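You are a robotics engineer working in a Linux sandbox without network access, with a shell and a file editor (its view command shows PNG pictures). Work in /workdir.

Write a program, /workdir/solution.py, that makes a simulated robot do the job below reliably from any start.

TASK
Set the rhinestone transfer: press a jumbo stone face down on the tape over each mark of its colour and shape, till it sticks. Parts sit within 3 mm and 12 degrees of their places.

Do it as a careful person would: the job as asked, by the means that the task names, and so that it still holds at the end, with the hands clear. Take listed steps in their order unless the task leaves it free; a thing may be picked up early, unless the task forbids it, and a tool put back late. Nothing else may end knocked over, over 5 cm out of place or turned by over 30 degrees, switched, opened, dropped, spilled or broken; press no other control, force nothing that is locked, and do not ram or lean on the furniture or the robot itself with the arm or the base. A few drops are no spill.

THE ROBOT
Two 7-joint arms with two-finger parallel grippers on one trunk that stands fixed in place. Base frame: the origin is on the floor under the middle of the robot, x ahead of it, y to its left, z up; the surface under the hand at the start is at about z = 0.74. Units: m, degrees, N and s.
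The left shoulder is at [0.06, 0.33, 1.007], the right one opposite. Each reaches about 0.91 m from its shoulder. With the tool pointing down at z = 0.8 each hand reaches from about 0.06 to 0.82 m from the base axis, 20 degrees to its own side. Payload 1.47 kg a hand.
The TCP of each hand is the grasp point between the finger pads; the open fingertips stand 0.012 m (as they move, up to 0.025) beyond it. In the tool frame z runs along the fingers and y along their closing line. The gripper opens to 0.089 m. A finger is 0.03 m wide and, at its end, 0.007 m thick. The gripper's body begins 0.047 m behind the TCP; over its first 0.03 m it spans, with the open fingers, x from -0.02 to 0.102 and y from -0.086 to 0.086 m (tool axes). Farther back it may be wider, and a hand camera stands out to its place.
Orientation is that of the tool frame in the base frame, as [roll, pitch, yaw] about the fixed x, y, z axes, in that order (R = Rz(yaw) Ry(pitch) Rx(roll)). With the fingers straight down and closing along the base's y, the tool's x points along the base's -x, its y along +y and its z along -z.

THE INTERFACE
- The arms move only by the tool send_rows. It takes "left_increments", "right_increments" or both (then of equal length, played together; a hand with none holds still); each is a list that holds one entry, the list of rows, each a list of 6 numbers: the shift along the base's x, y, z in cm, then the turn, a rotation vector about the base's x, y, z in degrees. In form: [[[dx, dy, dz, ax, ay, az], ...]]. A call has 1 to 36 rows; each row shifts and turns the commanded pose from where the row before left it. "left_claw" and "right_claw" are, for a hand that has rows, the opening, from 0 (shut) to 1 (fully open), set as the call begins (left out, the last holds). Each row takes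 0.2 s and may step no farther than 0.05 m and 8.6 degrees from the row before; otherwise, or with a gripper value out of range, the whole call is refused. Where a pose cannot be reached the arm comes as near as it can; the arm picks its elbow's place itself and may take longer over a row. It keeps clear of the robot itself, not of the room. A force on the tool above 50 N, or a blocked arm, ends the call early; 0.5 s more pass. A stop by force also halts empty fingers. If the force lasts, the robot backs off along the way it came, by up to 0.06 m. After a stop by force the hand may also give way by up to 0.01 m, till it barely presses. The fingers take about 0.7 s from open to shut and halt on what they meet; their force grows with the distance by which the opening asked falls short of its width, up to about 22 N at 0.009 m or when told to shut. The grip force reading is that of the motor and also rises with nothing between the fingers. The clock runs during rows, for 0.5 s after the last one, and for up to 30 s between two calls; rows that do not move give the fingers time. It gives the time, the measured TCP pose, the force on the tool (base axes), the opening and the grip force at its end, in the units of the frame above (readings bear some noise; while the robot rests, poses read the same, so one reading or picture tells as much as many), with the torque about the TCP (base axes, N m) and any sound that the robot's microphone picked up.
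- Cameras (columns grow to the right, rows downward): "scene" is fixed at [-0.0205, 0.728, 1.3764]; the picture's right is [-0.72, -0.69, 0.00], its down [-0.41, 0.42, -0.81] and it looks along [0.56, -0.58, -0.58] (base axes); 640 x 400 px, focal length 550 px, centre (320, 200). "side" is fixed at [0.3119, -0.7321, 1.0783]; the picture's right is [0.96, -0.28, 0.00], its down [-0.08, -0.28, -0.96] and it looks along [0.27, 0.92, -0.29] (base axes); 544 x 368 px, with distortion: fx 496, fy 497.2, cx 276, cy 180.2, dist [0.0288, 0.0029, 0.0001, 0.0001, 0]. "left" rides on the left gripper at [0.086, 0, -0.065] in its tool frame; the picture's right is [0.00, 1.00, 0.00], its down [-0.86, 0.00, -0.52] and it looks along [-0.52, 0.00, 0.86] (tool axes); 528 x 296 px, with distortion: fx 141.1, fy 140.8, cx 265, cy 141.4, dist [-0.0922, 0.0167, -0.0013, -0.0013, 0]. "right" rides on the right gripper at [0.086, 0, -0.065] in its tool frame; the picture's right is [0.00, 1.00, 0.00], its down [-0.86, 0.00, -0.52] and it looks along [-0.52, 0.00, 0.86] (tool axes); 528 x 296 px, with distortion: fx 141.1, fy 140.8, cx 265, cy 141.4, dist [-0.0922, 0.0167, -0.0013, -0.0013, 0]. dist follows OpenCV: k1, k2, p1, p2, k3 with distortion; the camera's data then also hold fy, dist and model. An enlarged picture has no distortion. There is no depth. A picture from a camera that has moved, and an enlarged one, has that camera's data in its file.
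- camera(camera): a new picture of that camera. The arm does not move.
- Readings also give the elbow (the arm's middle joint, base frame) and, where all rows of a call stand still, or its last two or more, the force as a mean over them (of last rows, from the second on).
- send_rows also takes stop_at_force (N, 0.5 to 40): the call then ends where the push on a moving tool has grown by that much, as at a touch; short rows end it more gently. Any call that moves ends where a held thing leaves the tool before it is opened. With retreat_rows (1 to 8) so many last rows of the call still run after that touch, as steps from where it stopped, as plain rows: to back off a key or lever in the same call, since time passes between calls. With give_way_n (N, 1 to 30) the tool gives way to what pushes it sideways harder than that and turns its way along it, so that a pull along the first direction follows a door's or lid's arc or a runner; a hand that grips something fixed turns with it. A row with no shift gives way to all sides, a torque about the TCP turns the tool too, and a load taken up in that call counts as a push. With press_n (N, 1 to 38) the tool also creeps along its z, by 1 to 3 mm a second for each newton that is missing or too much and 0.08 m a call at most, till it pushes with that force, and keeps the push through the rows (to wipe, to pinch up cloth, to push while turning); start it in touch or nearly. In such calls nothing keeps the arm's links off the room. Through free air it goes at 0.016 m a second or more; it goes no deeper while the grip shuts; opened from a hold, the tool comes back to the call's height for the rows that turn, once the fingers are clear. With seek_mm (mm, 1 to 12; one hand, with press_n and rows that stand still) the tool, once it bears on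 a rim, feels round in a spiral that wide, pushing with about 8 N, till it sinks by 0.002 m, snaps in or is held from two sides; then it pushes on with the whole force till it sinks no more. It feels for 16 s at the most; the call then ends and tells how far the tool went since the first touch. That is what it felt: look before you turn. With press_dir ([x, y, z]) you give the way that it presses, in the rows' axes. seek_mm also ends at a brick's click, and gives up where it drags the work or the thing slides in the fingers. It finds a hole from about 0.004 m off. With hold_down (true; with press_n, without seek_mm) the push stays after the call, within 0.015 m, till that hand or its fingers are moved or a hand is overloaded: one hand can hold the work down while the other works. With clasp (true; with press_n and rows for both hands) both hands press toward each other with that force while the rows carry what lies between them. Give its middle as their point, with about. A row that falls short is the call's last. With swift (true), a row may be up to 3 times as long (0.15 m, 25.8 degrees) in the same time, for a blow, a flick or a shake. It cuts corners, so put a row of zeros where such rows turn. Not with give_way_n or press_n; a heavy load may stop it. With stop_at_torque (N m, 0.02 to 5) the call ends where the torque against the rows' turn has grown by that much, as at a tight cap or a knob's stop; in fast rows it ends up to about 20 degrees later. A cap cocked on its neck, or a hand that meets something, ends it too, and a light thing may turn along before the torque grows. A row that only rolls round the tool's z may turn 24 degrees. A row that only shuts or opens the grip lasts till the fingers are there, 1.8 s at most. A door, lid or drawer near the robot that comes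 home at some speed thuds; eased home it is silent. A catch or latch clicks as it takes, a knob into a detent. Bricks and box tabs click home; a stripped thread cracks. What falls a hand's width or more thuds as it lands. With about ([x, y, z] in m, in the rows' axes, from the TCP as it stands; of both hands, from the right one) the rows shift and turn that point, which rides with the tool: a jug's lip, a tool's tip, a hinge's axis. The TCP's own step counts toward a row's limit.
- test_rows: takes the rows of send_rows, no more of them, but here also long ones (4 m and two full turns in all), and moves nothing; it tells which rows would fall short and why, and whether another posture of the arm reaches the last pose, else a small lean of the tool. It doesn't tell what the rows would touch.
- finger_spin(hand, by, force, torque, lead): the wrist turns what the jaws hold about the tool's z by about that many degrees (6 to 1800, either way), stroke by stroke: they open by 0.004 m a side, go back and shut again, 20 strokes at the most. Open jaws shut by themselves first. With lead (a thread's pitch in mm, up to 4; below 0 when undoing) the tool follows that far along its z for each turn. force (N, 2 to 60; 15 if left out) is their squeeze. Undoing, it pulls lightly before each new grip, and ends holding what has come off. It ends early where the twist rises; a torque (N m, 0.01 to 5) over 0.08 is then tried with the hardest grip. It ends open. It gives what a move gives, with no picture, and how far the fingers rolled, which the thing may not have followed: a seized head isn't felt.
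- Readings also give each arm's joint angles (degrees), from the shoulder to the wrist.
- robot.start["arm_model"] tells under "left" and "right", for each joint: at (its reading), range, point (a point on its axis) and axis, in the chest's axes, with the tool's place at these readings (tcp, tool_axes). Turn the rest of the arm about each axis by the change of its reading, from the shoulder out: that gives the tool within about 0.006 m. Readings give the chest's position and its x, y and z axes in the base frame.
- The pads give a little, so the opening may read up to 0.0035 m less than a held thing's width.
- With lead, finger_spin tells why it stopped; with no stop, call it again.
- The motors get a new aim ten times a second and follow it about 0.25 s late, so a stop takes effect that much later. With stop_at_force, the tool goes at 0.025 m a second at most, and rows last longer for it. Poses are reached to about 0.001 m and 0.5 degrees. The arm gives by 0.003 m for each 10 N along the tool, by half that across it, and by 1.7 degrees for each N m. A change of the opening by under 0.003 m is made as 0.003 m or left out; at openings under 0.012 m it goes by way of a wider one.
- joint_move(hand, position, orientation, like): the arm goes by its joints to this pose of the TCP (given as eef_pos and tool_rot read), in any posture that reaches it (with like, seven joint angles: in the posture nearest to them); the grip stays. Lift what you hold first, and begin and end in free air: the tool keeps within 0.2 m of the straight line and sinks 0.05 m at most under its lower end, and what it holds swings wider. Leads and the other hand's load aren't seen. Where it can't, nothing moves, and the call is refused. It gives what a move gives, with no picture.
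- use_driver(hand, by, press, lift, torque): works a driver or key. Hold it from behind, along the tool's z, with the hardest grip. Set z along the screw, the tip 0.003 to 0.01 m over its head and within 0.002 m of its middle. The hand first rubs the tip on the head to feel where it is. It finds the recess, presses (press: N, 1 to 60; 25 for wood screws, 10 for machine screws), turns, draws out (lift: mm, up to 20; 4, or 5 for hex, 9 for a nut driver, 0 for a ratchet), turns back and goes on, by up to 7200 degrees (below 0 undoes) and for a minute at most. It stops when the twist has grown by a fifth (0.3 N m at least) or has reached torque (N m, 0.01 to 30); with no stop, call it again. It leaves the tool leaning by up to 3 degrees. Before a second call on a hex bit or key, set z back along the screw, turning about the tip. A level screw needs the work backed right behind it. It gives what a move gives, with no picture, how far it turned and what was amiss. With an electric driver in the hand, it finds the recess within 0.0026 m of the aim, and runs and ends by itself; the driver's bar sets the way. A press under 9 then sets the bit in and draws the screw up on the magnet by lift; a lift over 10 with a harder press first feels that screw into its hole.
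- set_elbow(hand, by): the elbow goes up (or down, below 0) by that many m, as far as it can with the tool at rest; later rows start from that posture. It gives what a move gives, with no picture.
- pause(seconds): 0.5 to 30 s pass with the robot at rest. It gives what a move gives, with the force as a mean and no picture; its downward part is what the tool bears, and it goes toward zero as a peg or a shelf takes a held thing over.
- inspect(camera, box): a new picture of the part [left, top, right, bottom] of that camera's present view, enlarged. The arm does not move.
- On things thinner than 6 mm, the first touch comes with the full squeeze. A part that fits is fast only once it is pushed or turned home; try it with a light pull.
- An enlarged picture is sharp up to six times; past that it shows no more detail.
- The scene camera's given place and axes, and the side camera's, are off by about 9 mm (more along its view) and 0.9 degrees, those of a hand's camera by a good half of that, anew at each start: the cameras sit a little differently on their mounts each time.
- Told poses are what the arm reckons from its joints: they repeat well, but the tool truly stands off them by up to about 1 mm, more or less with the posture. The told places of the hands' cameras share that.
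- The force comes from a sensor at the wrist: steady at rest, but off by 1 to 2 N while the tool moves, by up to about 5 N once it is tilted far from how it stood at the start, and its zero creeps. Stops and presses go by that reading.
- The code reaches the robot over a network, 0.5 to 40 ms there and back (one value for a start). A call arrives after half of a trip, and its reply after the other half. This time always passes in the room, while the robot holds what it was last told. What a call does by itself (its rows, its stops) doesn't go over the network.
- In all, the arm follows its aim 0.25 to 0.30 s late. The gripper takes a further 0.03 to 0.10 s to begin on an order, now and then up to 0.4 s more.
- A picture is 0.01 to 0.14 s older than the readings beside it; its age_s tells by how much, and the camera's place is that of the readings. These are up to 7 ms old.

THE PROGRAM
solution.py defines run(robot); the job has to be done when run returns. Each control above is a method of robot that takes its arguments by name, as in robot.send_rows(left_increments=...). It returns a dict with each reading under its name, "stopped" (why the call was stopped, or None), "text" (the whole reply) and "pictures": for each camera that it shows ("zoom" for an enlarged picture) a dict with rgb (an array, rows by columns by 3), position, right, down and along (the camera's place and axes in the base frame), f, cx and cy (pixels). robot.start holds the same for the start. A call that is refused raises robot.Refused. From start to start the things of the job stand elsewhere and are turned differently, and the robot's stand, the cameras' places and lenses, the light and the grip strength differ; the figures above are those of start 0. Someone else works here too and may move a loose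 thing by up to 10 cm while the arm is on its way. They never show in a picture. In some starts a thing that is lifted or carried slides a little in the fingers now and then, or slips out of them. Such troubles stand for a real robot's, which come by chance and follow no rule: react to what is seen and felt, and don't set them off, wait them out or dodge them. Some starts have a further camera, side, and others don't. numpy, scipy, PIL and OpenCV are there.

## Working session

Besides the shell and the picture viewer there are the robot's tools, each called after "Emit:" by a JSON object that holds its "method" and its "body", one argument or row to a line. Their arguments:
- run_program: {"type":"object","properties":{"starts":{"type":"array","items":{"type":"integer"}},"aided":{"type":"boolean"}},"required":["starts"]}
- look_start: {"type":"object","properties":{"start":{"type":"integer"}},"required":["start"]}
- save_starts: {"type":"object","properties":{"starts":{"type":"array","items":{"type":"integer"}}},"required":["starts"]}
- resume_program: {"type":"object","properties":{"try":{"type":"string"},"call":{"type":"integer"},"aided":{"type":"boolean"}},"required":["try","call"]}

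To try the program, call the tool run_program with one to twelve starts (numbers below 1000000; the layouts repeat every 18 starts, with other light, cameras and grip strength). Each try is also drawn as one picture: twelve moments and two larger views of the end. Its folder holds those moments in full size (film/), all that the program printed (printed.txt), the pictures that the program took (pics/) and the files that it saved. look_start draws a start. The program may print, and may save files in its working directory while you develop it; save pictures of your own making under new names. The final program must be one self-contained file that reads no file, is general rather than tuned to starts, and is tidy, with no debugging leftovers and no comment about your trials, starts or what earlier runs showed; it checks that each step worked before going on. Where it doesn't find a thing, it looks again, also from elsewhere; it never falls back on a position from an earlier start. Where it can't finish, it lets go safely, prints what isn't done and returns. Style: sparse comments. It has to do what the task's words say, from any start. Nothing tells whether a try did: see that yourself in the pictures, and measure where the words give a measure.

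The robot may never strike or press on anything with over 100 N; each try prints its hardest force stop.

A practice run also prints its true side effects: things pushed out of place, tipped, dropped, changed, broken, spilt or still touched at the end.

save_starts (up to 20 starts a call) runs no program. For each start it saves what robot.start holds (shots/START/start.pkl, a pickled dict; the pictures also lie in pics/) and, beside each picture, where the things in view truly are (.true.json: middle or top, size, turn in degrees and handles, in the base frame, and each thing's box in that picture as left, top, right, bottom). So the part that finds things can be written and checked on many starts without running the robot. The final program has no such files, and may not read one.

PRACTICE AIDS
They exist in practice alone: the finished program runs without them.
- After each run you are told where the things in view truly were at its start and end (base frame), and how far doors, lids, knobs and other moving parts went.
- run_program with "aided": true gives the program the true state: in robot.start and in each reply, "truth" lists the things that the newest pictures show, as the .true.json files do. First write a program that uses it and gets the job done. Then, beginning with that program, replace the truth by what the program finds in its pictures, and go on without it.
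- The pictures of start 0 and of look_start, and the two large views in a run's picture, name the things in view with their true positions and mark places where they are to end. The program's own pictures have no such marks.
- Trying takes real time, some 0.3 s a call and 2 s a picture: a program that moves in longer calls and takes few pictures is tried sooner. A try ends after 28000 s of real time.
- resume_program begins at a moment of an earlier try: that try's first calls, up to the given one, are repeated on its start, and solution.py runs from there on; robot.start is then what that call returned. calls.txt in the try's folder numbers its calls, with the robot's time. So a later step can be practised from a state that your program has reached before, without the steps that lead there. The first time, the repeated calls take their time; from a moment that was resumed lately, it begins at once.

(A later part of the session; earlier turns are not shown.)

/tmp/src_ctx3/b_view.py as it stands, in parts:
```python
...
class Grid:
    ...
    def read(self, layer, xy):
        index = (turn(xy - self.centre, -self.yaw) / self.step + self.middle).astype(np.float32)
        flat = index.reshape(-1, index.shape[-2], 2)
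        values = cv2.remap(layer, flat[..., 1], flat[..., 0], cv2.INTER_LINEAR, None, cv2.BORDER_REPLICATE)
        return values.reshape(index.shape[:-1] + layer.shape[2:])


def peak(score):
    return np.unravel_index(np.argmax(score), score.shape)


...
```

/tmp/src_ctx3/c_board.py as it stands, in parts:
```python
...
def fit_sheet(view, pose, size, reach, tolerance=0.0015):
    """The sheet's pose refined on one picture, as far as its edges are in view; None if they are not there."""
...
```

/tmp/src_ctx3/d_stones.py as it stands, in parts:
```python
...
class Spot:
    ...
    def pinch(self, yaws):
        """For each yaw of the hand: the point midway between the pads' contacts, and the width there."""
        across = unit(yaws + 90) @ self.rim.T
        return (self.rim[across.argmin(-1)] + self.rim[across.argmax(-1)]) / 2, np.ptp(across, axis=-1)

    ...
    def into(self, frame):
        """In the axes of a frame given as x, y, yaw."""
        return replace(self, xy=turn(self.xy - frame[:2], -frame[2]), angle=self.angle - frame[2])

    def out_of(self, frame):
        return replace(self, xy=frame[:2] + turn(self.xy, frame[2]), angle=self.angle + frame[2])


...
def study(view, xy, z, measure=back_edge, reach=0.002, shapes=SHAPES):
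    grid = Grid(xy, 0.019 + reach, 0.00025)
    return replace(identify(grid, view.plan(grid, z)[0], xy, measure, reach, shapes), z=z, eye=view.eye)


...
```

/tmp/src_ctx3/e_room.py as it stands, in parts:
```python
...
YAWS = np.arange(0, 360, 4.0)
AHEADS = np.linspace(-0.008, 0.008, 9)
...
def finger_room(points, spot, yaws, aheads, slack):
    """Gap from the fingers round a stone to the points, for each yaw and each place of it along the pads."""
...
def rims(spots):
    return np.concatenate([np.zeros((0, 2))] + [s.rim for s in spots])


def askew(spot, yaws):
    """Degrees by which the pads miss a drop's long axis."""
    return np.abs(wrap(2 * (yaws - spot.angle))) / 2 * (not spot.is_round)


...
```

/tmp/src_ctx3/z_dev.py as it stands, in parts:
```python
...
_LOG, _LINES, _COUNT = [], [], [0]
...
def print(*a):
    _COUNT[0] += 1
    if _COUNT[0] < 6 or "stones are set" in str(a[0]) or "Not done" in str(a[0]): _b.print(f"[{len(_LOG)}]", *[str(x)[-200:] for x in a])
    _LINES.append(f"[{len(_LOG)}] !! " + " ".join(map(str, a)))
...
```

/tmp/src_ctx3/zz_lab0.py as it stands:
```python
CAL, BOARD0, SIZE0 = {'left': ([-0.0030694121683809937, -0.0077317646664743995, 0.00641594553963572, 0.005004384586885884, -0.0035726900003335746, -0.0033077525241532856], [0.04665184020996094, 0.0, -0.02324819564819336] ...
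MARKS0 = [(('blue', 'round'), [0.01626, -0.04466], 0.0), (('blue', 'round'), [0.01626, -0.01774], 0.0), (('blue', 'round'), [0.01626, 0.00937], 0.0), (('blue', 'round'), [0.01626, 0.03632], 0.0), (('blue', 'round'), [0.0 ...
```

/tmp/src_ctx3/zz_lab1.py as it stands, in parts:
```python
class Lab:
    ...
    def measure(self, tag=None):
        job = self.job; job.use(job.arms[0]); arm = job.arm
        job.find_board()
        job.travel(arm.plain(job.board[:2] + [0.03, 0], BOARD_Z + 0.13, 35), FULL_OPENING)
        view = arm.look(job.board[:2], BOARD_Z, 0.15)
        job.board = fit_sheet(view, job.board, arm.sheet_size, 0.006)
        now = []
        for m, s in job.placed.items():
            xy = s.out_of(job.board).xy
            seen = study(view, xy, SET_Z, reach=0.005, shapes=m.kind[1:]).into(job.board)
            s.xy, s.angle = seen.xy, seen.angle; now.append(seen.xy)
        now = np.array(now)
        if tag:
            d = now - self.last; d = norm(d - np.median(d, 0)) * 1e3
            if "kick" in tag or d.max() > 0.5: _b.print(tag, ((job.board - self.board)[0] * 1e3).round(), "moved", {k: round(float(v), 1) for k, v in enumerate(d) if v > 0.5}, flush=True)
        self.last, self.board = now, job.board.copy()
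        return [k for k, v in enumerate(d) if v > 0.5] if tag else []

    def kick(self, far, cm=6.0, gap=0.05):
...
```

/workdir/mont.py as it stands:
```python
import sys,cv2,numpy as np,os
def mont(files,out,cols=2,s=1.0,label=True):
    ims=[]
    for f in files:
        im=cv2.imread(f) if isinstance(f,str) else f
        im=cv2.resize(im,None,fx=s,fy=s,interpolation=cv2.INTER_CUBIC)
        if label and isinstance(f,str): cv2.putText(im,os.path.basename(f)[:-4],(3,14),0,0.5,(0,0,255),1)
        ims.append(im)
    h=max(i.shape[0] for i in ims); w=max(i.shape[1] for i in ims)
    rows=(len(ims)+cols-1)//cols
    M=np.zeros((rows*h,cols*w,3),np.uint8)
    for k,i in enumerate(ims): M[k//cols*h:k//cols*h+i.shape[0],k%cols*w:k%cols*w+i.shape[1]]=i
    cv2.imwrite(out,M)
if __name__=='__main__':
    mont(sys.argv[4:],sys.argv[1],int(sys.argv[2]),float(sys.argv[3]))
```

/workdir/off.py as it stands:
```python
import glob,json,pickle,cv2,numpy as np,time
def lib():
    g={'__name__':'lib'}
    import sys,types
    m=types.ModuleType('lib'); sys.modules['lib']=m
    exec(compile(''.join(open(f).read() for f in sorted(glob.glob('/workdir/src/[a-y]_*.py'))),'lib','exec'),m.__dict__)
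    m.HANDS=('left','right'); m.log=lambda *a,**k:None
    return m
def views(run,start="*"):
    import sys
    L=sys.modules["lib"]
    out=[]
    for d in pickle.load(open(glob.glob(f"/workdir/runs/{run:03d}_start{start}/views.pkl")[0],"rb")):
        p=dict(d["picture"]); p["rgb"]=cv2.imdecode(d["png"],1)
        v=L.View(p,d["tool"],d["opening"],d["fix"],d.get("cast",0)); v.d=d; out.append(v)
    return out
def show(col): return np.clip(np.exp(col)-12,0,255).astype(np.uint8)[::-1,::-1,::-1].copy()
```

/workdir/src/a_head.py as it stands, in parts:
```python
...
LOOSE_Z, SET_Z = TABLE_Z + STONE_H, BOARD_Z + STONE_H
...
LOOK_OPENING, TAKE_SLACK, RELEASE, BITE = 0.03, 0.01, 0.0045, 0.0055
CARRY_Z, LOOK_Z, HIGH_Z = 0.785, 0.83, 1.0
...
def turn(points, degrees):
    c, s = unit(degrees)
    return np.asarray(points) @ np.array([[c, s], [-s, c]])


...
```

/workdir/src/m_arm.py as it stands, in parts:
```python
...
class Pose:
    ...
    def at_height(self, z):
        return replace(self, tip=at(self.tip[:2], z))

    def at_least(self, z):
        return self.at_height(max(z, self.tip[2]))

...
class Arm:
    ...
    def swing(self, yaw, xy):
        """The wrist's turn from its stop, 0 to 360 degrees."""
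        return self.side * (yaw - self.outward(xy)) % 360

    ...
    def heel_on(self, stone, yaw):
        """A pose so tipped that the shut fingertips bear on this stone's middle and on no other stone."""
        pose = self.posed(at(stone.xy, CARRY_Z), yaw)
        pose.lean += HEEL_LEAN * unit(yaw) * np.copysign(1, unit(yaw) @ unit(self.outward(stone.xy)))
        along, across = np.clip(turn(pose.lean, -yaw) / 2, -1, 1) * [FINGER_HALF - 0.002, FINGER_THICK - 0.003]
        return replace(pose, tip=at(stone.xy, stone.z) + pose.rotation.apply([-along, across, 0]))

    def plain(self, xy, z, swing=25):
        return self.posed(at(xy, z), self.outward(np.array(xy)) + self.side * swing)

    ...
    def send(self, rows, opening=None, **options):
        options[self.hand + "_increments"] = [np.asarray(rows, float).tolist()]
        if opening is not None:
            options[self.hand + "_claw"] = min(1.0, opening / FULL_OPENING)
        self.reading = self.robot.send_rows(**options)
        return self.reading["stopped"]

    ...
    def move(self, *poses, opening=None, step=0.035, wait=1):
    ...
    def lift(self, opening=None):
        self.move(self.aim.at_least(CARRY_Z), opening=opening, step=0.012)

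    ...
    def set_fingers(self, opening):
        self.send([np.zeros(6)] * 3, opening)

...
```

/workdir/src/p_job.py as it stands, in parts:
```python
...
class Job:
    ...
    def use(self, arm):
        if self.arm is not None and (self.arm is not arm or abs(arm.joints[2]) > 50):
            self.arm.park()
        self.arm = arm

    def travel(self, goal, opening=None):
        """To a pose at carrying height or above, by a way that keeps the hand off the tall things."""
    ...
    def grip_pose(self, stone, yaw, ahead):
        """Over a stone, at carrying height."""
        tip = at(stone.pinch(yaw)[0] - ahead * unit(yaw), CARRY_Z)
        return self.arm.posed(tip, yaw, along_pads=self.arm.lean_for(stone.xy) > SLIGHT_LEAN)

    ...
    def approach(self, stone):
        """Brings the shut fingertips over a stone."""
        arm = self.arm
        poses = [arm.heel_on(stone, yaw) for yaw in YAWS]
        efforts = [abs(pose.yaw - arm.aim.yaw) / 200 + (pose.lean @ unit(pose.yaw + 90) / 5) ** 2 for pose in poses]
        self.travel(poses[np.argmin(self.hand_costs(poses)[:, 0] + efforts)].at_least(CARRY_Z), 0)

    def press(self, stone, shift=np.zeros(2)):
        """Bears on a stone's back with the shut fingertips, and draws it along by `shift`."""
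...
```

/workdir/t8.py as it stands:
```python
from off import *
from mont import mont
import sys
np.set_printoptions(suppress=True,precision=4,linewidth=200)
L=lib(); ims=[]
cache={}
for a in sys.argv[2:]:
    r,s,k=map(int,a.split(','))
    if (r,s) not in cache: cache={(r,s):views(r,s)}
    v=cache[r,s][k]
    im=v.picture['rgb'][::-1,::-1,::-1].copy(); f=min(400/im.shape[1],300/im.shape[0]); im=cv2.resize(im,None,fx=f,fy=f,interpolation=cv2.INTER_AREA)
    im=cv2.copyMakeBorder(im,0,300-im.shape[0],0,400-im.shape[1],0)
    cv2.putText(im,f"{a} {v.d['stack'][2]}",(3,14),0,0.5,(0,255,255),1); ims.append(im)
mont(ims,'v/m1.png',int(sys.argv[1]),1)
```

```bash
cd /workdir && awk '/take . green/{f=1} f' runs/027_start7/log.txt | grep -v survey | head -19 | cut -c1-185;  tail -8 runs/027_start7/log.txt | cut -c1-200
```

```text
[214] take l green drop n=18.0 xy=[466.0, 196.6] z=749.0 yaw=8.0 ahead=0.0 direct=1.0 lean=0.0 room=20.0 skew=10.1 j=[14.6, 132.0] t=808.8
[217] hover mark=[-0.8, 0.2] score=[0.82, 0.52] held=[-0.3, -1.0] angle=13.6
[219] hover mark=[0.2, 0.3] score=[0.81, 0.52] held=[0.5, -0.5] angle=-6.2
[219] lay dz=0.2 arm=[-0.1, 0.3] miss=[-0.3, 0.4] f=0.1 yaw=160.2 j=[0.4, 98.7] room=3.3
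[219] press f=3.9 idle=-0.1 z=0.1 xy=[0.5, -0.1] side=[-1.1, 1.1] lean=6.0
[221] check err=[-0.3, -0.2] angle=-7.6 score=0.66
[223] take r green drop n=19.0 xy=[734.1, -24.5] z=749.0 yaw=324.0 ahead=-4.0 direct=0.0 lean=15.0 room=11.5 skew=5.9 j=[4.6, 49.7] t=854.9
[226] take l green drop n=19.0 xy=[449.9, 128.0] z=749.0 yaw=16.0 ahead=0.0 direct=1.0 lean=0.0 room=20.0 skew=2.7 j=[18.9, 130.1] t=887.2
[229] hover mark=[-0.1, -0.8] score=[0.75, 0.52] held=[1.0, 0.1] angle=13.9
[231] hover mark=[-0.7, -0.3] score=[0.75, 0.53] held=[-1.4, -0.1] angle=-4.2
[231] lay dz=0.1 arm=[-0.1, 0.1] miss=[-0.0, 0.0] f=0.3 yaw=5.7 j=[18.8, 88.4] room=14.3
[231] press f=4.8 idle=-0.1 z=-0.3 xy=[0.0, -0.4] side=[-1.4, 1.2] lean=6.0
[233] check err=[0.1, 0.3] angle=-8.5 score=0.6
[233] !! A green drop stone is 0.3 mm and 8 degrees off.
[235] take l green drop n=19.0 xy=[516.1, -95.4] z=761.0 yaw=4.0 ahead=0.0 direct=1.0 lean=0.0 room=12.4 skew=4.2 j=[26.0, 91.6] t=922.0
[238] hover mark=[-0.2, -0.4] score=[0.76, 0.52] held=[0.8, 0.5] angle=13.9
[240] hover mark=[-0.7, -0.5] score=[0.75, 0.56] held=[0.3, -0.2] angle=-8.1
[240] lay dz=0.0 arm=[0.5, 0.2] miss=[0.5, 0.2] f=0.2 yaw=6.6 j=[19.1, 88.6] room=13.6
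[240] press f=4.7 idle=-0.2 z=-0.3 xy=[0.4, -0.5] side=[-1.2, 0.9] lean=6.0
[285] press f=4.0 idle=0.2 z=-0.6 xy=[0.6, 0.7] side=[-2.1, 0.6] lean=6.0
[285] press f=5.0 idle=0.3 z=-0.7 xy=[0.2, 0.6] side=[-1.6, -1.3] lean=6.0
[328] review err=[0.7, 0.6, 0.7, 1.3, 0.5, 0.1, 0.5, 0.1, 0.5, 0.7, 0.5, 0.4, 1.3, 0.7, 0.8, 0.9, 0.9, 1.3, 0.7, 0.3] angle=[-7.3, -5.9]
[328] !! All 20 stones are set.
[376] review err=[0.6, 0.5, 0.6, 1.1, 0.4, 0.2, 0.5, 0.0, 0.4, 0.6, 0.6, 0.3, 1.4, 0.7, 0.7, 0.8, 0.9, 1.3, 0.6, 0.3, 0.7] angle=[-7.4, -6.1]
[410] survey od1(882,159,0) pr7(600,-241,4) pr5(683,155,4)
[455] review err=[0.6, 0.6, 0.5, 1.1, 0.2, 0.2, 0.6, 0.1, 0.5, 0.6, 0.6, 0.3, 1.4, 0.7, 0.6, 0.7, 0.8, 1.3, 0.6, 2.1, 3.1] angle=[-7.4, -6.4]
[455] kick review board=[22.7, -1.0, -0.2] control=1.0 moved=[0.0, 0.2, 0.1, 0.1, 0.2, 0.0, 0.1, 0.1, 0.1, 0.0, 0.0, 0.1, 0.0, 0.1, 0.1, 0.1, 0.1, 0.0, 0.1, 2.1, 2.7]
```

```bash
cd /workdir && python3 t8.py 4 27,9,178 27,9,180 27,9,185 27,9,224 27,9,231 27,9,233 27,7,216 27,7,218 27,7,239 27,7,241 27,7,327 27,7,454; awk '/take . green/{f=1} f' runs/027_start9/log.txt | grep -v "survey\|press" | sed -n '42,100p' | grep "!!\|review\|check" | cut -c1-125
```

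```text
[242] check err=[0.7, -0.6] angle=0.6 score=0.71
[283] review err=[0.9, 0.6, 0.6, 0.8, 0.5, 0.5, 0.7, 0.8, 0.5, 0.6, 0.7, 0.7, 0.1, 0.6, 1.0, 1.2, 0.8, 1.1, 0.4] angle=[0.1]
[324] review err=[0.8, 1.4, 0.5, 1.3, 0.2, 0.9, 0.8, 0.8, 0.6, 0.6, 0.4, 1.2, 0.6, 0.7, 0.6, 0.7, 0.9, 0.4, 0.9] angle=[0.1]
[336] check err=[-0.2, 0.6] angle=-13.0 score=0.69
[336] !! A green drop stone is 0.6 mm and 13 degrees off.
[345] check err=[-0.4, -0.8] angle=-14.4 score=0.69
[345] !! A green drop stone is 1.0 mm and 14 degrees off.
[354] check err=[-1.1, -1.8] angle=-7.5 score=0.66
[354] !! A green drop stone is 2.1 mm and 7 degrees off.
[361] check err=[-0.2, -0.3] angle=-8.8 score=0.63
[361] !! A green drop stone is 0.4 mm and 9 degrees off.
[368] check err=[0.2, -0.7] angle=-9.3 score=0.66
[368] !! A green drop stone is 0.7 mm and 9 degrees off.
[409] review err=[0.8, 1.5, 0.2, 1.0, 0.2, 0.7, 0.9, 0.5, 0.6, 0.4, 0.1, 0.9, 0.4, 0.3, 0.4, 0.5, 0.7, 0.7, 0.6] angle=[0.0]
[450] review err=[0.8, 1.7, 0.4, 1.2, 0.2, 0.8, 0.9, 0.7, 0.7, 0.5, 0.1, 1.1, 0.5, 0.5, 0.4, 0.6, 0.9, 0.6, 0.7] angle=[0.0]
[457] check err=[0.4, -0.4] angle=0.5 score=0.6
[500] review err=[0.9, 1.0, 0.1, 0.7, 0.2, 0.3, 1.0, 0.4, 0.8, 0.1, 0.2, 0.8, 0.4, 0.2, 0.5, 0.6, 0.7, 1.0, 0.4, 0.5] angle=[
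[543] review err=[0.8, 1.3, 0.2, 1.0, 0.3, 0.7, 1.0, 0.5, 0.8, 0.3, 0.1, 0.9, 0.5, 0.4, 0.4, 0.6, 0.8, 0.8, 0.6, 0.6] angle=[
[543] !! All 20 stones are set.
[591] review err=[0.7, 1.7, 0.3, 1.3, 0.4, 0.9, 1.1, 0.5, 1.0, 0.4, 0.1, 1.0, 0.6, 0.5, 0.3, 0.4, 1.0, 0.8, 0.8, 0.8, 1.4] an
[670] review err=[0.8, 1.5, 0.4, 1.2, 0.3, 0.8, 0.8, 0.7, 0.7, 0.4, 0.2, 1.1, 0.6, 0.6, 0.4, 0.6, 0.9, 0.6, 0.8, 0.6, 1.3] an
[670] kick review board=[22.2, 2.1, 0.3] control=1.0 moved=[0.1, 0.2, 0.3, 0.3, 0.2, 0.4, 0.3, 0.4, 0.3, 0.2, 0.1, 0.2, 0.2, 
```

View /workdir/v/m1.png

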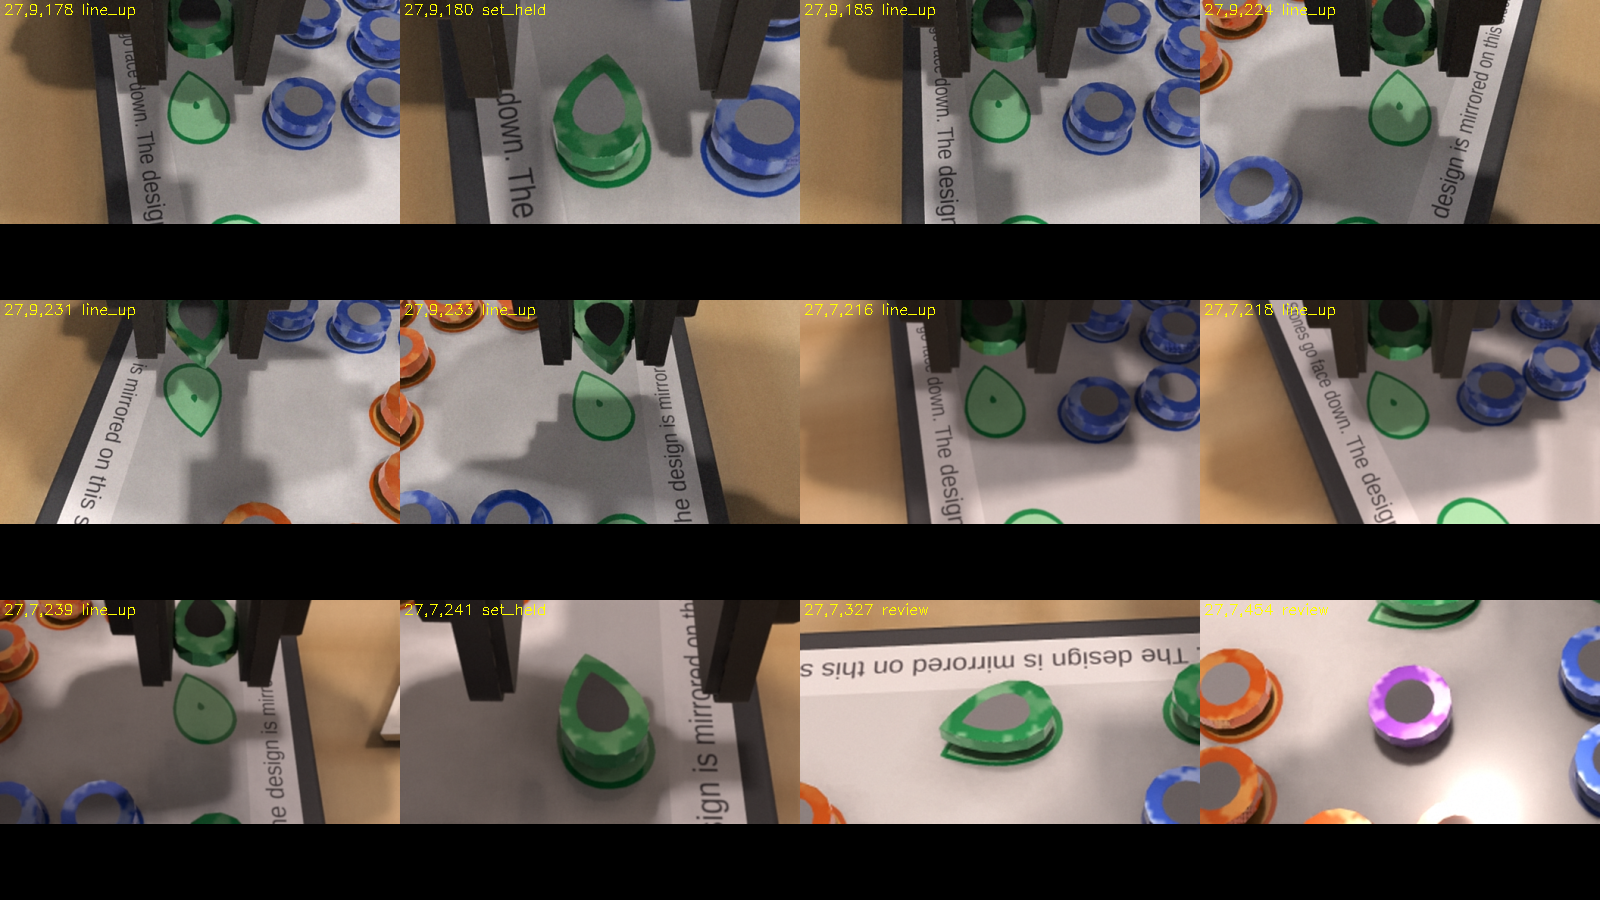

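```bash
cd /workdir && cat > /tmp/c2.py <<'E'
import sys; sys.path.insert(0,'/workdir')
from off import *
L=lib(); V=views(27,7)
for k in (353,374,432,453):
    v=V[k]; b=v.d['board']
    best=max((L.study(v,b[:2]+L.turn(np.array([28.8,-63.3])*1e-3*s,b[2]),L.SET_Z,reach=0.005) for s in (1,-1)),key=lambda s:s.score)
    s=best.into(b); print(k,v.d['stack'][2],s.kind,(s.xy*1e3).round(1),round(s.angle,1),round(s.score,2))
E
python3 /tmp/c2.py; python3 t8.py 4 27,7,353 27,7,374 27,7,432 27,7,453; python3 - <<'E'
import cv2
im=cv2.imread('/workdir/v/m1.png'); cv2.imwrite('/workdir/v/m1.png',im[:225])
E
grep -A3 "^\[240\] press" runs/027_start7/log.txt | cut -c1-150; grep "^\[285\] press" runs/027_start7/log.txt | tail -2
```

```text
353 review ('green', 'drop') [-28.7  63.5] -166.5 0.65
374 review ('green', 'drop') [-28.7  63.8] -166.0 0.73
432 review ('green', 'drop') [-26.6  63.9] -166.2 0.64
453 review ('green', 'drop') [-26.7  64.1] -166.2 0.73
[240] press f=4.7 idle=-0.2 z=-0.3 xy=[0.4, -0.5] side=[-1.2, 0.9] lean=6.0
[242] check err=[-0.1, 0.2] angle=-6.8 score=0.6
[285] review err=[0.7, 0.6, 0.7, 1.2, 0.4, 0.1, 0.5, 0.1, 0.4, 0.6, 0.6, 0.2, 1.3, 0.7, 0.6, 0.7, 0.8, 1.3, 0.6, 0.3] angle=[-7.7, -6.6]
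[285] press f=4.2 idle=0.2 z=-0.8 xy=[-0.4, 0.1] side=[-1.0, -1.7] lean=6.0
[285] press f=4.0 idle=0.2 z=-0.6 xy=[0.6, 0.7] side=[-2.1, 0.6] lean=6.0
[285] press f=5.0 idle=0.3 z=-0.7 xy=[0.2, 0.6] side=[-1.6, -1.3] lean=6.0
```

View /workdir/v/m1.png

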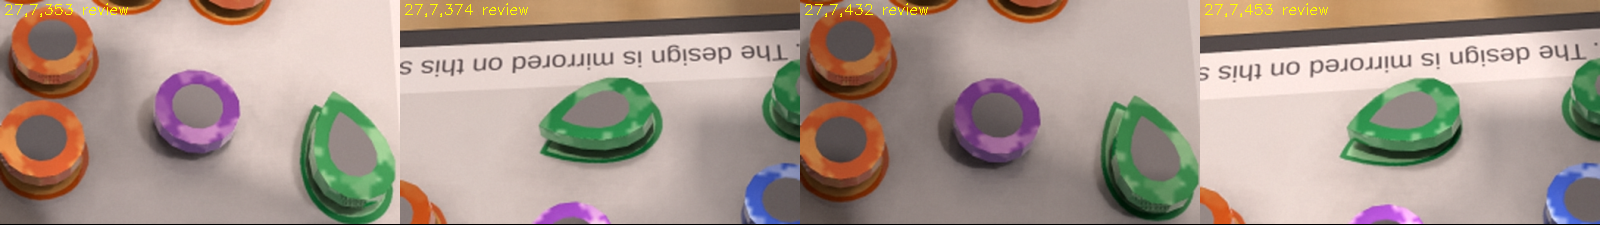

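```bash
cd /workdir && cat mklab.py src/zz_lab0.py src/zz_x.py | cut -c1-220; python3 - <<'E'
import sys; sys.path.insert(0,'/workdir')
from off import *
L=lib(); V=views(27,7)
for k in (231,232,237,239,240,241,242,284,285,286): print(k,V[k].d['t'],V[k].d['stack'][1:4])
E
```

```text
import sys,re
from off import *
run,start,idx=map(int,sys.argv[1:4])
L=lib(); V=views(run,start)
t=V[idx-1].d['t']
calls=[l.split() for l in open(glob.glob(f'runs/{run:03d}_start{start}/calls.txt')[0])]
print([c for c in calls if t-0.3<float(c[1])<t+8][-6:])
cal={v.d['hand']:(v.d['fix'].tolist(),np.asarray(v.d['cast'],float).tolist()) for v in V[:idx]}
b=V[idx-1].d['board'].copy(); print(b)
C=[v for v in V[:14] if v.d['stack'][2]=='calibrate' and v.d['hand']=='left'][-5:]
fix,pose,size,_=L.adjust(C,C[0].d['board'],L.SHEET_SIZE)
M=L.setting_order(L.find_marks([(v,pose) for v in C]))
open('src/zz_lab0.py','w').write(f'''

CAL, BOARD0, SIZE0 = {cal}, {b.tolist()}, {size.tolist()}
MARKS0 = {[(m.kind,m.xy.round(5).tolist(),float(m.angle)) for m in M]}
''')


CAL, BOARD0, SIZE0 = {'left': ([-0.0030694121683809937, -0.0077317646664743995, 0.00641594553963572, 0.005004384586885884, -0.0035726900003335746, -0.0033077525241532856], [0.04665184020996094, 0.0, -0.02324819564819336]
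MARKS0 = [(('blue', 'round'), [0.01626, -0.04466], 0.0), (('blue', 'round'), [0.01626, -0.01774], 0.0), (('blue', 'round'), [0.01626, 0.00937], 0.0), (('blue', 'round'), [0.01626, 0.03632], 0.0), (('blue', 'round'), [0.0


def held_press(n, slow):
    def method(arm, force):
        idle = arm.push
        arm.feel(SET_Z - 0.003, 0.0008)
        arm.send([np.zeros(6)] * 5, press_n=n + max(idle, 0))
        f = force()
        arm.aim = arm.aim.at_height(arm.pose.tip[2] - 0.0004 * f[2])
        rise = SET_Z + 0.008 - arm.aim.tip[2]
        k = round(n * 0.5 / 0.5) + 2
        arm.send([[0, 0, 0.05, 0, 0, 0]] * k + [[0, 0, rise * 100 - 0.05 * k, 0, 0, 0]] if slow else [[0, 0, 2.5, 0, 0, 0], [0, 0, rise * 100 - 2.5, 0, 0, 0]])
        arm.aim = arm.pose
        return f
    return method


def experiment(lab):
    lab.measure()
    for _ in range(4):
        for name, method in (("p10fast", held_press(10, 0)), ("p10slow", held_press(10, 1)), ("p4fast", held_press(4, 0)), ("p4slow", held_press(4, 1))):
            try:
                lab.trial(name, method, _ % 2)
            except Trouble as e:
                _b.print(e); lab.job.arm.lift()
231 918.7 ['track_board', 'set_held', 'step']
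232 918.7 ['look', 'set_held', 'step']
237 931.9 ['look', 'line_up', 'set_held']
239 933.4 ['look', 'line_up', 'set_held']
240 952.2 ['track_board', 'set_held', 'step']
241 952.2 ['look', 'set_held', 'step']
242 961.0 ['look', 'find_board', 'review']
284 968.2 ['look', 'review', 'finish']
285 1171.3 ['look', 'find_board', 'review']
286 1174.0 ['track_board', 'review', 'finish']
```

```bash
cd /workdir && python3 mklab.py 27 7 242 && cat > src/zz_x.py <<'E'


def experiment(lab):
    job = lab.job
    lab.measure(); lab.kick(False, 5.0, 0.045); lab.measure("first kick")
    rng = np.random.default_rng(0)
    for cycle in range(14):
        job.use(job.arms[cycle % 2]); arm = job.arm; notes = []
        try:
            job.travel(arm.plain(job.board[:2], CARRY_Z, rng.uniform(25, 160)), 0)
            for s in job.placed.values():
                s = replace(s.out_of(job.board), z=SET_Z)
                job.approach(s); job.press(s); notes.append(_LINES.pop() + f" yaw={arm.aim.yaw:.0f}")
        except Trouble as e:
            _b.print(e); arm.lift()
        lab.measure(f"{cycle} pressing")
        lab.kick(cycle % 2 == 0, 5.0, 0.045); loose = lab.measure(f"{cycle} kick")
        for k, n in enumerate(notes): _LINES.append(f"{cycle} {k} {'LOOSE' if k in loose else 'ok'} {n}")
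E
./build.sh src/z_dev.py src/zz_lab0.py src/zz_lab1.py src/zz_x.py; awk '$2>936 && $2<953' runs/027_start7/calls.txt | tr '\n' ';'
```

```text
[['722', '952.2', 's', 'send_rows'], ['723', '952.2', 's', 'camera'], ['724', '952.3', 's', 'inspect'], ['725', '957.3', 's', 'send_rows']]
[ 4.8995051e-01 -3.1197805e-02  1.7794381e+02]
713 939.9 s send_rows;714 941.0 s send_rows;715 942.3 s send_rows;716 943.6 s send_rows;717 945.0 s send_rows;718 947.2 s send_rows;719 948.4 s send_rows;720 950.1 s send_rows;721 951.1 s send_rows;722 952.2 s send_rows;723 952.2 s camera;724 952.3 s inspect;
```

Emit:
{"method": "resume_program", "body": {
  "try": "027_start7",
  "call": 724,
  "aided": true
}}

```text
start 7: the program ran to its end; ended at 3976 s after 2087 calls; force stops 0; side effects: none; picture: runs/028_start7/film.png
truly, at the start (base frame, m): pattern board middle [0.489, -0.032, 0.746], turned -2.0 degrees; jumbo orange stone middle [0.727, -0.128, 0.744], turned -176.0 degrees; jumbo orange stone middle [0.476, -0.161, 0.744], turned 91.0 degrees; jumbo orange stone middle [0.726, -0.358, 0.744], turned -175.0 degrees; jumbo orange stone middle [0.363, -0.189, 0.744], turned -170.0 degrees; jumbo orange stone middle [0.646, -0.138, 0.744], turned -52.0 degrees; jumbo orange stone middle [0.626, -0.28, 0.748], turned -48.0 degrees; jumbo orange stone middle [0.63, -0.184, 0.744], turned 139.0 degrees; jumbo orange stone middle [0.716, -0.267, 0.744], turned 2.0 degrees; jumbo blue stone middle [0.401, 0.102, 0.744], turned -111.0 degrees; jumbo blue stone middle [0.589, 0.365, 0.744], turned -173.0 degrees; jumbo blue stone middle [0.522, 0.405, 0.744], turned -84.0 degrees; jumbo blue stone middle [0.339, 0.129, 0.744], turned 152.0 degrees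; jumbo blue stone middle [0.664, 0.02, 0.744], turned 82.0 degrees; jumbo blue stone middle [0.527, 0.203, 0.748], turned 83.0 degrees; jumbo blue stone middle [0.728, -0.078, 0.744], turned -109.0 degrees
truly, at the end (base frame, m): pattern board middle [0.514, -0.025, 0.746], turned -3.0 degrees; jumbo orange stone middle [0.539, 0.018, 0.757], turned -173.0 degrees; jumbo orange stone middle [0.59, -0.012, 0.756], turned -6.0 degrees; jumbo orange stone middle [0.536, -0.02, 0.756], turned -156.0 degrees; jumbo orange stone middle [0.592, 0.014, 0.756], turned -167.0 degrees; jumbo orange stone middle [0.563, -0.021, 0.757], turned -54.0 degrees; jumbo orange stone middle [0.59, -0.04, 0.756], turned -122.0 degrees; jumbo orange stone middle [0.588, -0.066, 0.756], turned 50.0 degrees; jumbo orange stone middle [0.565, 0.017, 0.756], turned 13.0 degrees; jumbo blue stone middle [0.498, -0.034, 0.757], turned -9.0 degrees; jumbo blue stone middle [0.446, -0.011, 0.757], turned 142.0 degrees; jumbo blue stone middle [0.497, -0.061, 0.757], turned -25.0 degrees; jumbo blue stone middle [0.499, -0.007, 0.756], turned -105.0 degrees; jumbo blue stone middle [0.447, 0.015, 0.757], turned 177.0 degrees; jumbo blue stone middle [0.471, -0.02, 0.756], turned 77.0 degrees; jumbo blue stone middle [0.436, -0.061, 0.757], turned 111.0 degrees
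first kick 19.0 moved {4: 2.5, 19: 0.7}
0 pressing 0.0 moved {4: 1.2}
0 kick -18.0 moved {4: 1.1}
1 kick 17.0 moved {4: 1.7}
2 kick -17.0 moved {4: 1.1}
3 pressing 0.0 moved {4: 0.7}
3 kick 18.0 moved {4: 0.7}
4 kick -17.0 moved {4: 0.7}
5 kick 17.0 moved {4: 1.4}
6 kick -18.0 moved {4: 1.3}
7 pressing 1.0 moved {4: 0.7}
7 kick 18.0 moved {4: 1.9}
8 pressing 0.0 moved {4: 0.7}
8 kick -17.0 moved {4: 1.0}
a blue round stone was pressed too lightly
9 pressing -0.0 moved {4: 0.9}
9 kick 18.0 moved {}
10 kick -18.0 moved {4: 1.3}
11 pressing 1.0 moved {4: 0.7}
11 kick 17.0 moved {4: 0.5}
12 kick -17.0 moved {4: 1.4}
13 kick 19.0 moved {4: 1.3}
```

```bash
cd /workdir && grep -E "^[0-9]+ (4|5) " runs/028_start7/log.txt | cut -c1-130 | head -22; grep -A4 " n=4.0" runs/027_start7/log.txt | cut -c1-170; grep "^\[285\] press" runs/027_start7/log.txt | sed -n 5p;  python3 - <<'E'
import sys; sys.path.insert(0,'/workdir')
from off import *
L=lib(); V=views(28,7)
exec(open('/workdir/src/zz_lab0.py').read())
m=np.array(MARKS0[4][1]); print(m); out=[]
for k,v in enumerate(V):
    if v.d['stack'][2]=='measure':
        b=L.fit_sheet(v,v.d['board'],np.array(SIZE0),0.006)
        s=L.study(v,b[:2]+L.turn(m,b[2]),L.SET_Z,reach=0.006,shapes=('round',)).into(b)
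        out.append((k,((s.xy-m)*1e3).round(1).tolist()))
print(out)
E
```

```text
0 4 LOOSE [4] press f=4.2 idle=-0.2 z=0.1 xy=[0.4, -0.1] side=[-1.1, 0.8] lean=6.0 yaw=44
0 5 ok [4] press f=3.1 idle=-0.1 z=-0.1 xy=[0.2, -0.5] side=[0.4, -0.7] lean=6.0 yaw=44
1 4 LOOSE [8] press f=4.1 idle=0.3 z=-0.7 xy=[0.2, 0.5] side=[-1.1, -1.2] lean=6.0 yaw=-20
1 5 ok [8] press f=5.6 idle=0.4 z=-0.6 xy=[-0.0, 0.3] side=[-2.1, -2.0] lean=6.0 yaw=-20
2 4 LOOSE [12] press f=4.3 idle=-0.3 z=-0.1 xy=[0.4, -0.4] side=[-1.1, 1.0] lean=6.0 yaw=-16
2 5 ok [12] press f=4.5 idle=-0.2 z=-0.3 xy=[-0.3, -1.0] side=[-1.2, 0.9] lean=6.0 yaw=-16
3 4 LOOSE [16] press f=4.3 idle=0.1 z=-0.6 xy=[0.3, 1.0] side=[-1.2, -0.8] lean=6.0 yaw=12
3 5 ok [16] press f=4.2 idle=0.3 z=-0.5 xy=[-0.1, 0.4] side=[-1.4, -1.3] lean=6.0 yaw=12
4 4 LOOSE [20] press f=4.3 idle=-0.1 z=-0.2 xy=[0.3, -0.1] side=[-1.3, 1.6] lean=6.0 yaw=44
4 5 ok [20] press f=3.8 idle=-0.3 z=-0.3 xy=[0.0, -0.1] side=[-1.0, 1.2] lean=6.0 yaw=44
5 4 LOOSE [24] press f=4.6 idle=-0.4 z=-0.6 xy=[0.0, 0.7] side=[-1.3, -0.6] lean=6.0 yaw=-44
5 5 ok [24] press f=3.1 idle=-0.5 z=-0.6 xy=[0.3, 0.3] side=[0.1, -1.5] lean=6.0 yaw=-44
6 4 LOOSE [28] press f=4.2 idle=-0.3 z=-0.2 xy=[-0.2, -0.4] side=[-1.1, 1.1] lean=6.0 yaw=44
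6 5 ok [28] press f=4.7 idle=-0.2 z=-0.1 xy=[-0.1, -0.5] side=[-1.2, 1.3] lean=6.0 yaw=44
7 4 LOOSE [32] press f=4.7 idle=0.1 z=-0.8 xy=[0.1, 0.0] side=[-0.8, -1.9] lean=6.0 yaw=-44
7 5 ok [32] press f=4.4 idle=-0.3 z=-0.7 xy=[-0.2, 0.3] side=[-0.1, -1.3] lean=6.0 yaw=-40
8 4 LOOSE [36] press f=4.9 idle=-0.2 z=-0.4 xy=[0.1, -0.8] side=[-1.1, 0.3] lean=6.0 yaw=40
8 5 ok [36] press f=4.3 idle=-0.1 z=-0.0 xy=[0.2, -0.5] side=[-1.6, 0.9] lean=6.0 yaw=40
10 4 LOOSE [44] press f=4.3 idle=0.0 z=-0.3 xy=[0.0, -0.8] side=[-1.3, 1.3] lean=6.0 yaw=40
10 5 ok [44] press f=4.6 idle=0.0 z=-0.3 xy=[0.1, -0.2] side=[-1.2, 1.2] lean=6.0 yaw=40
11 4 LOOSE [48] press f=4.2 idle=0.3 z=-0.7 xy=[0.1, 0.6] side=[-0.1, -2.1] lean=6.0 yaw=12
11 5 ok [48] press f=4.8 idle=0.1 z=-0.6 xy=[0.4, 0.2] side=[-0.2, -2.0] lean=6.0 yaw=12
[75] take l blue round n=4.0 xy=[527.7, 203.4] z=752.8 yaw=4.0 ahead=4.0 direct=1.0 lean=0.0 room=20.0 skew=0.0 j=[20.1, 127.0] t=225.8
[78] hover mark=[0.1, 0.1] score=[0.76, 0.49] held=[-0.9, -0.2] angle=4.0
[78] lay dz=-0.2 arm=[0.5, -0.0] miss=[0.2, 0.0] f=0.6 yaw=0.0 j=[24.5, 115.3] room=4.1
[78] press f=3.6 idle=-0.1 z=-0.2 xy=[0.1, -0.6] side=[-0.8, 0.7] lean=6.0
[80] check err=[-0.0, 0.3] angle=-177.7 score=0.53
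[285] press f=5.0 idle=0.3 z=-0.6 xy=[-0.1, 0.3] side=[-1.4, -1.9] lean=6.0Traceback (most recent call last):
  File "<stdin>", line 3, in <module>
  File "/workdir/off.py", line 13, in views
    for d in pickle.load(open(glob.glob(f"/workdir/runs/{run:03d}_start{start}/views.pkl")[0],"rb")):
                              ~~~~~~~~~~~~~~~~~~~~~~~~~~~~~~~~~~~~~~~~~~~~~~~~~~~~~~~~~~~~^^^
IndexError: list index out of range
```

```bash
cd /workdir && grep -E "^0 19 " runs/028_start7/log.txt | cut -c1-130; cat > src/zz_x.py <<'E'


def force(arm):
    return np.array(arm.reading[arm.hand + "_wrist_force"])


def creep_press(job, s, level):
    arm = job.arm
    s = replace(s.out_of(job.board), z=SET_Z)
    pose = arm.heel_on(s, arm.aim.yaw)
    arm.move(arm.aim.at_least(SET_Z + 0.008), pose.at_height(pose.tip[2] + 0.007), pose.at_height(pose.tip[2] + 0.003), opening=0, step=0.015)
    arm.move(pose.at_height(pose.tip[2] + 0.0012), wait=3)
    idle, f, down = force(arm), np.zeros(3), 0
    for _ in range(25):
        if f[2] > level - 0.3: break
        d = 0.03 if f[2] < 0.4 else np.clip((level - f[2]) * 0.02, 0.01, 0.06)
        arm.send([[0, 0, -d, 0, 0, 0]] + [[0] * 6] * 3); down += d / 100
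        f = force(arm) - idle
    arm.aim = arm.aim.at_height(arm.aim.tip[2] - down)
    arm.move(arm.aim.at_height(SET_Z + 0.009), step=0.004)
    return f.round(1).tolist()


def relay(job, mark):
    arm = job.arm
    s = job.placed[mark]; stone = replace(s.out_of(job.board), z=SET_Z)
    clutter = rims(o.out_of(job.board) for o in job.placed.values() if o is not s)
    room = finger_room(clutter, stone, YAWS, AHEADS[2:-2], 0.006) - askew(stone, YAWS)[:, None] * 1e-3 * (askew(stone, YAWS)[:, None] > 4)
    room = np.minimum(room, 0.005) - np.array([[arm.swing(y, stone.xy) / 1e5 + (abs(arm.swing(y, stone.xy) - 180) > 160)] for y in YAWS])
    y, a = peak(room); yaw, ahead = YAWS[y], AHEADS[2:-2][a]
    pose = job.grip_pose(stone, yaw, ahead); width = stone.pinch(yaw)[1]
    job.travel(pose, width + 0.006)
    arm.move(pose.at_height(SET_Z + 0.004), step=0.012); arm.move(pose.at_height(SET_Z - BITE), step=0.003, wait=2)
    idle = force(arm)
    arm.set_fingers(0); fs = [force(arm) - idle]
    for _ in range(10):
        arm.send([[0, 0, 0.03, 0, 0, 0]] + [[0] * 6] * 2); fs.append(force(arm) - idle)
    arm.aim = arm.aim.at_height(arm.aim.tip[2] + 0.003)
    arm.move(arm.aim.at_height(arm.aim.tip[2] + 0.008), step=0.004)
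    arm.move(pose.at_height(SET_Z - BITE + 0.002), step=0.003, wait=2)
    w = arm.opening; arm.set_fingers(w + RELEASE); arm.lift()
    _LINES.append(f"pull {job.marks.index(mark)} side0={fs[0][:2].round(1).tolist()} z={[round(float(f[2]), 1) for f in fs]}")


def experiment(lab):
    job = lab.job; S = list(job.placed.values())
    lab.measure(); lab.kick(False, 5.0, 0.045); lab.measure("first kick")
    far = True
    def trials(which, levels, name):
        nonlocal far
        for level in levels:
            if not which: break
            job.travel(job.arm.plain(job.board[:2], CARRY_Z, 60), 0)
            fs = {k: creep_press(job, S[k], level) if level else [0, 0, 0] for k in which}
            job.arm.lift(); lab.measure("quiet")
            lab.kick(far, 5.0, 0.045); far = not far
            loose = lab.measure("quiet k")
            _LINES.append(f"{name} level {level} stuck " + " ".join(f"{k}:{f[2]}" for k, f in fs.items() if k not in loose) + " | loose " + " ".join(f"{k}:{fs.get(k, [0, 0, 'again'])[2]}" for k in loose))
            which = loose
    trials([4, 19], (3, 4, 5, 6, 8, 10, 14), "A")
    for rep in range(2):
        for mark in job.marks:
            try: relay(job, mark)
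            except Trouble as e: _LINES.append(str(e)); job.arm.lift()
        lab.measure("quiet")
        trials(list(range(20)), (0, 1.2, 2, 3, 4, 5, 6, 8, 11), f"B{rep}")
E
sed -i 's/if "kick" in tag or d.max() > 0.5: _b.print/if "quiet" not in tag: _b.print/' src/zz_lab1.py
./build.sh src/z_dev.py src/zz_lab0.py src/zz_lab1.py src/zz_x.py
```

```text
0 19 ok [4] press f=4.9 idle=-0.2 z=-0.4 xy=[-0.1, -0.2] side=[-1.4, 1.4] lean=6.0 yaw=36
```

Emit:
{"method": "resume_program", "body": {
  "try": "027_start7",
  "call": 724,
  "aided": true
}}

```text
start 7: the program ran to its end; ended at 1349 s after 274 calls; force stops 0; side effects: none; picture: runs/029_start7/film.png
truly, at the start (base frame, m): pattern board middle [0.489, -0.032, 0.746], turned -2.0 degrees; jumbo orange stone middle [0.727, -0.128, 0.744], turned -176.0 degrees; jumbo orange stone middle [0.476, -0.161, 0.744], turned 91.0 degrees; jumbo orange stone middle [0.726, -0.358, 0.744], turned -175.0 degrees; jumbo orange stone middle [0.363, -0.189, 0.744], turned -170.0 degrees; jumbo orange stone middle [0.646, -0.138, 0.744], turned -52.0 degrees; jumbo orange stone middle [0.626, -0.28, 0.748], turned -48.0 degrees; jumbo orange stone middle [0.63, -0.184, 0.744], turned 139.0 degrees; jumbo orange stone middle [0.716, -0.267, 0.744], turned 2.0 degrees; jumbo blue stone middle [0.401, 0.102, 0.744], turned -111.0 degrees; jumbo blue stone middle [0.589, 0.365, 0.744], turned -173.0 degrees; jumbo blue stone middle [0.522, 0.405, 0.744], turned -84.0 degrees; jumbo blue stone middle [0.339, 0.129, 0.744], turned 152.0 degrees; jumbo blue stone middle [0.664, 0.02, 0.744], turned 82.0 degrees; jumbo blue stone middle [0.527, 0.203, 0.748], turned 83.0 degrees; jumbo blue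 stone middle [0.728, -0.078, 0.744], turned -109.0 degrees
truly, at the end (base frame, m): pattern board middle [0.492, -0.027, 0.746], turned -2.0 degrees; jumbo orange stone middle [0.515, 0.017, 0.757], turned -171.0 degrees; jumbo orange stone middle [0.568, -0.011, 0.756], turned -5.0 degrees; jumbo orange stone middle [0.514, -0.021, 0.756], turned -155.0 degrees; jumbo orange stone middle [0.568, 0.015, 0.756], turned -166.0 degrees; jumbo orange stone middle [0.541, -0.021, 0.757], turned -52.0 degrees; jumbo orange stone middle [0.568, -0.039, 0.756], turned -120.0 degrees; jumbo orange stone middle [0.567, -0.066, 0.756], turned 51.0 degrees; jumbo orange stone middle [0.542, 0.017, 0.756], turned 15.0 degrees; jumbo blue stone middle [0.475, -0.036, 0.757], turned -7.0 degrees; jumbo blue stone middle [0.423, -0.015, 0.757], turned 144.0 degrees; jumbo blue stone middle [0.475, -0.063, 0.757], turned -23.0 degrees; jumbo blue stone middle [0.476, -0.01, 0.756], turned -103.0 degrees; jumbo blue stone middle [0.423, 0.012, 0.757], turned 178.0 degrees; jumbo blue stone middle [0.449, -0.023, 0.756], turned 79.0 degrees; jumbo blue stone middle [0.415, -0.065, 0.757], turned 113.0 degrees
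first kick 19.0 moved {4: 1.6, 19: 0.8}
, another exception occurred:

Traceback (most recent call last):
  File "solution.py", line 1310, in run
    experiment(Lab(robot))
    ~~~~~~~~~~^^^^^^^^^^^^
  File "solution.py", line 1377, in experiment
    except Trouble as e: _LINES.append(str(e)); job.arm.lift()
                                                ~~~~~~~~~~~~^^
  File "solution.py", line 659, in lift
    self.move(self.aim.at_least(CARRY_Z), opening=opening, step=0.012)
    ~~~~~~~~~^^^^^^^^^^^^^^^^^^^^^^^^^^^^^^^^^^^^^^^^^^^^^^^^^^^^^^^^^
  File "solution.py", line 656, in move
    raise Trouble(f"the {self.hand} arm did not get to {goal.tip.round(3)}")
<run_path>.Trouble: the left arm did not get to [0.483 0.019 0.785]
```

```bash
cd /workdir; grep -v "^pull" runs/029_start7/log.txt | cut -c1-260; grep "^pull" runs/029_start7/log.txt | head -20 | cut -c1-120
```

```text
A level 3 stuck 19:4.4 | loose 4:3.1
A level 4 stuck  | loose 4:4.8
A level 5 stuck  | loose 4:6.5
A level 6 stuck  | loose 4:6.3
A level 8 stuck  | loose 4:8.6
A level 10 stuck  | loose 4:10.5
A level 14 stuck  | loose 4:15.2
the left arm did not get to [0.48  0.022 0.756]
pull 0 side0=[-0.4, 0.2] z=[-0.2, -0.2, -0.2, -0.1, -0.2, -0.1, -0.2, -0.1, -0.1, -0.1, -0.3]
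```

```bash
cd /workdir && python3 t8.py 4 27,7,74 27,7,75 27,7,77 27,7,79 27,7,248 27,7,269 27,7,84 27,7,86; python3 - <<'E'
import cv2
im=cv2.imread('/workdir/v/m1.png'); import numpy as np; cv2.imwrite('/workdir/v/m1.png',np.vstack([im[:225],im[300:525]]))
E
grep "survey\|!!" runs/027_start7/log.txt | cut -c1-420; grep " take " runs/027_start7/log.txt | head -12 | cut -c1-75
```

```text
[45] survey br2(340,129,0) br3(727,-79,0) br5(401,103,0) br4(524,406,0) br2(339,209,0) br5(529,202,4) br6(591,366,0) br4(760,298,0) br2(665,19,-4) br2(797,251,0) gd4(467,196,0) gd2(736,-24,-3) or5(647,-140,0) or4(476,-162,0) or6(629,-185,0) or5(727,-130,0) or4(625,-282,4) or5(716,-268,0) or3(361,-190,-3) or3(726,-360,0) pr6(528,-280,4) pr4(682,155,4) pr6(600,-241,4)
[104] !! Trying again: a blue round stone is not where it was.
[106] !! Trying again: a blue round stone is not where it was.
[149] survey br3(696,-32,0) gd5(467,196,0) gd3(735,-24,0) or4(646,-140,0) or4(361,-188,0) or5(475,-162,0) or6(629,-185,0) or4(727,-130,0) or4(625,-282,4) or4(716,-268,0) or2(725,-360,0) pr6(528,-280,4) pr6(599,-241,3) pr4(683,155,3)
[233] !! A green drop stone is 0.3 mm and 8 degrees off.
[328] !! All 20 stones are set.
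[410] survey od1(882,159,0) pr7(600,-241,4) pr5(683,155,4)
[47] take l blue round n=0.0 xy=[338.1, 208.3] z=749.0 yaw=356.0 ahead=0.0 
[54] take l blue round n=1.0 xy=[338.7, 129.0] z=749.0 yaw=344.0 ahead=2.0 
[61] take l blue round n=2.0 xy=[401.0, 102.5] z=749.0 yaw=344.0 ahead=2.0 
[68] take l blue round n=3.0 xy=[522.5, 405.1] z=749.0 yaw=28.0 ahead=2.0 d
[75] take l blue round n=4.0 xy=[527.7, 203.4] z=752.8 yaw=4.0 ahead=4.0 di
[82] take l blue round n=5.0 xy=[589.7, 365.7] z=749.0 yaw=24.0 ahead=2.0 d
[89] take l blue round n=6.0 xy=[664.7, 20.2] z=749.0 yaw=352.0 ahead=-2.0 
[96] take l blue round n=7.0 xy=[759.2, 299.9] z=749.0 yaw=16.0 ahead=2.0 d
[103] take r blue round n=8.0 xy=[727.4, -79.2] z=749.0 yaw=0.0 ahead=-6.0 
[108] take l blue round n=8.0 xy=[796.4, 253.2] z=749.0 yaw=12.0 ahead=0.0 
[111] take l blue round n=8.0 xy=[405.3, 167.8] z=749.0 yaw=352.0 ahead=6.0
[151] take r blue round n=9.0 xy=[695.9, -32.5] z=749.0 yaw=8.0 ahead=-4.0 
```

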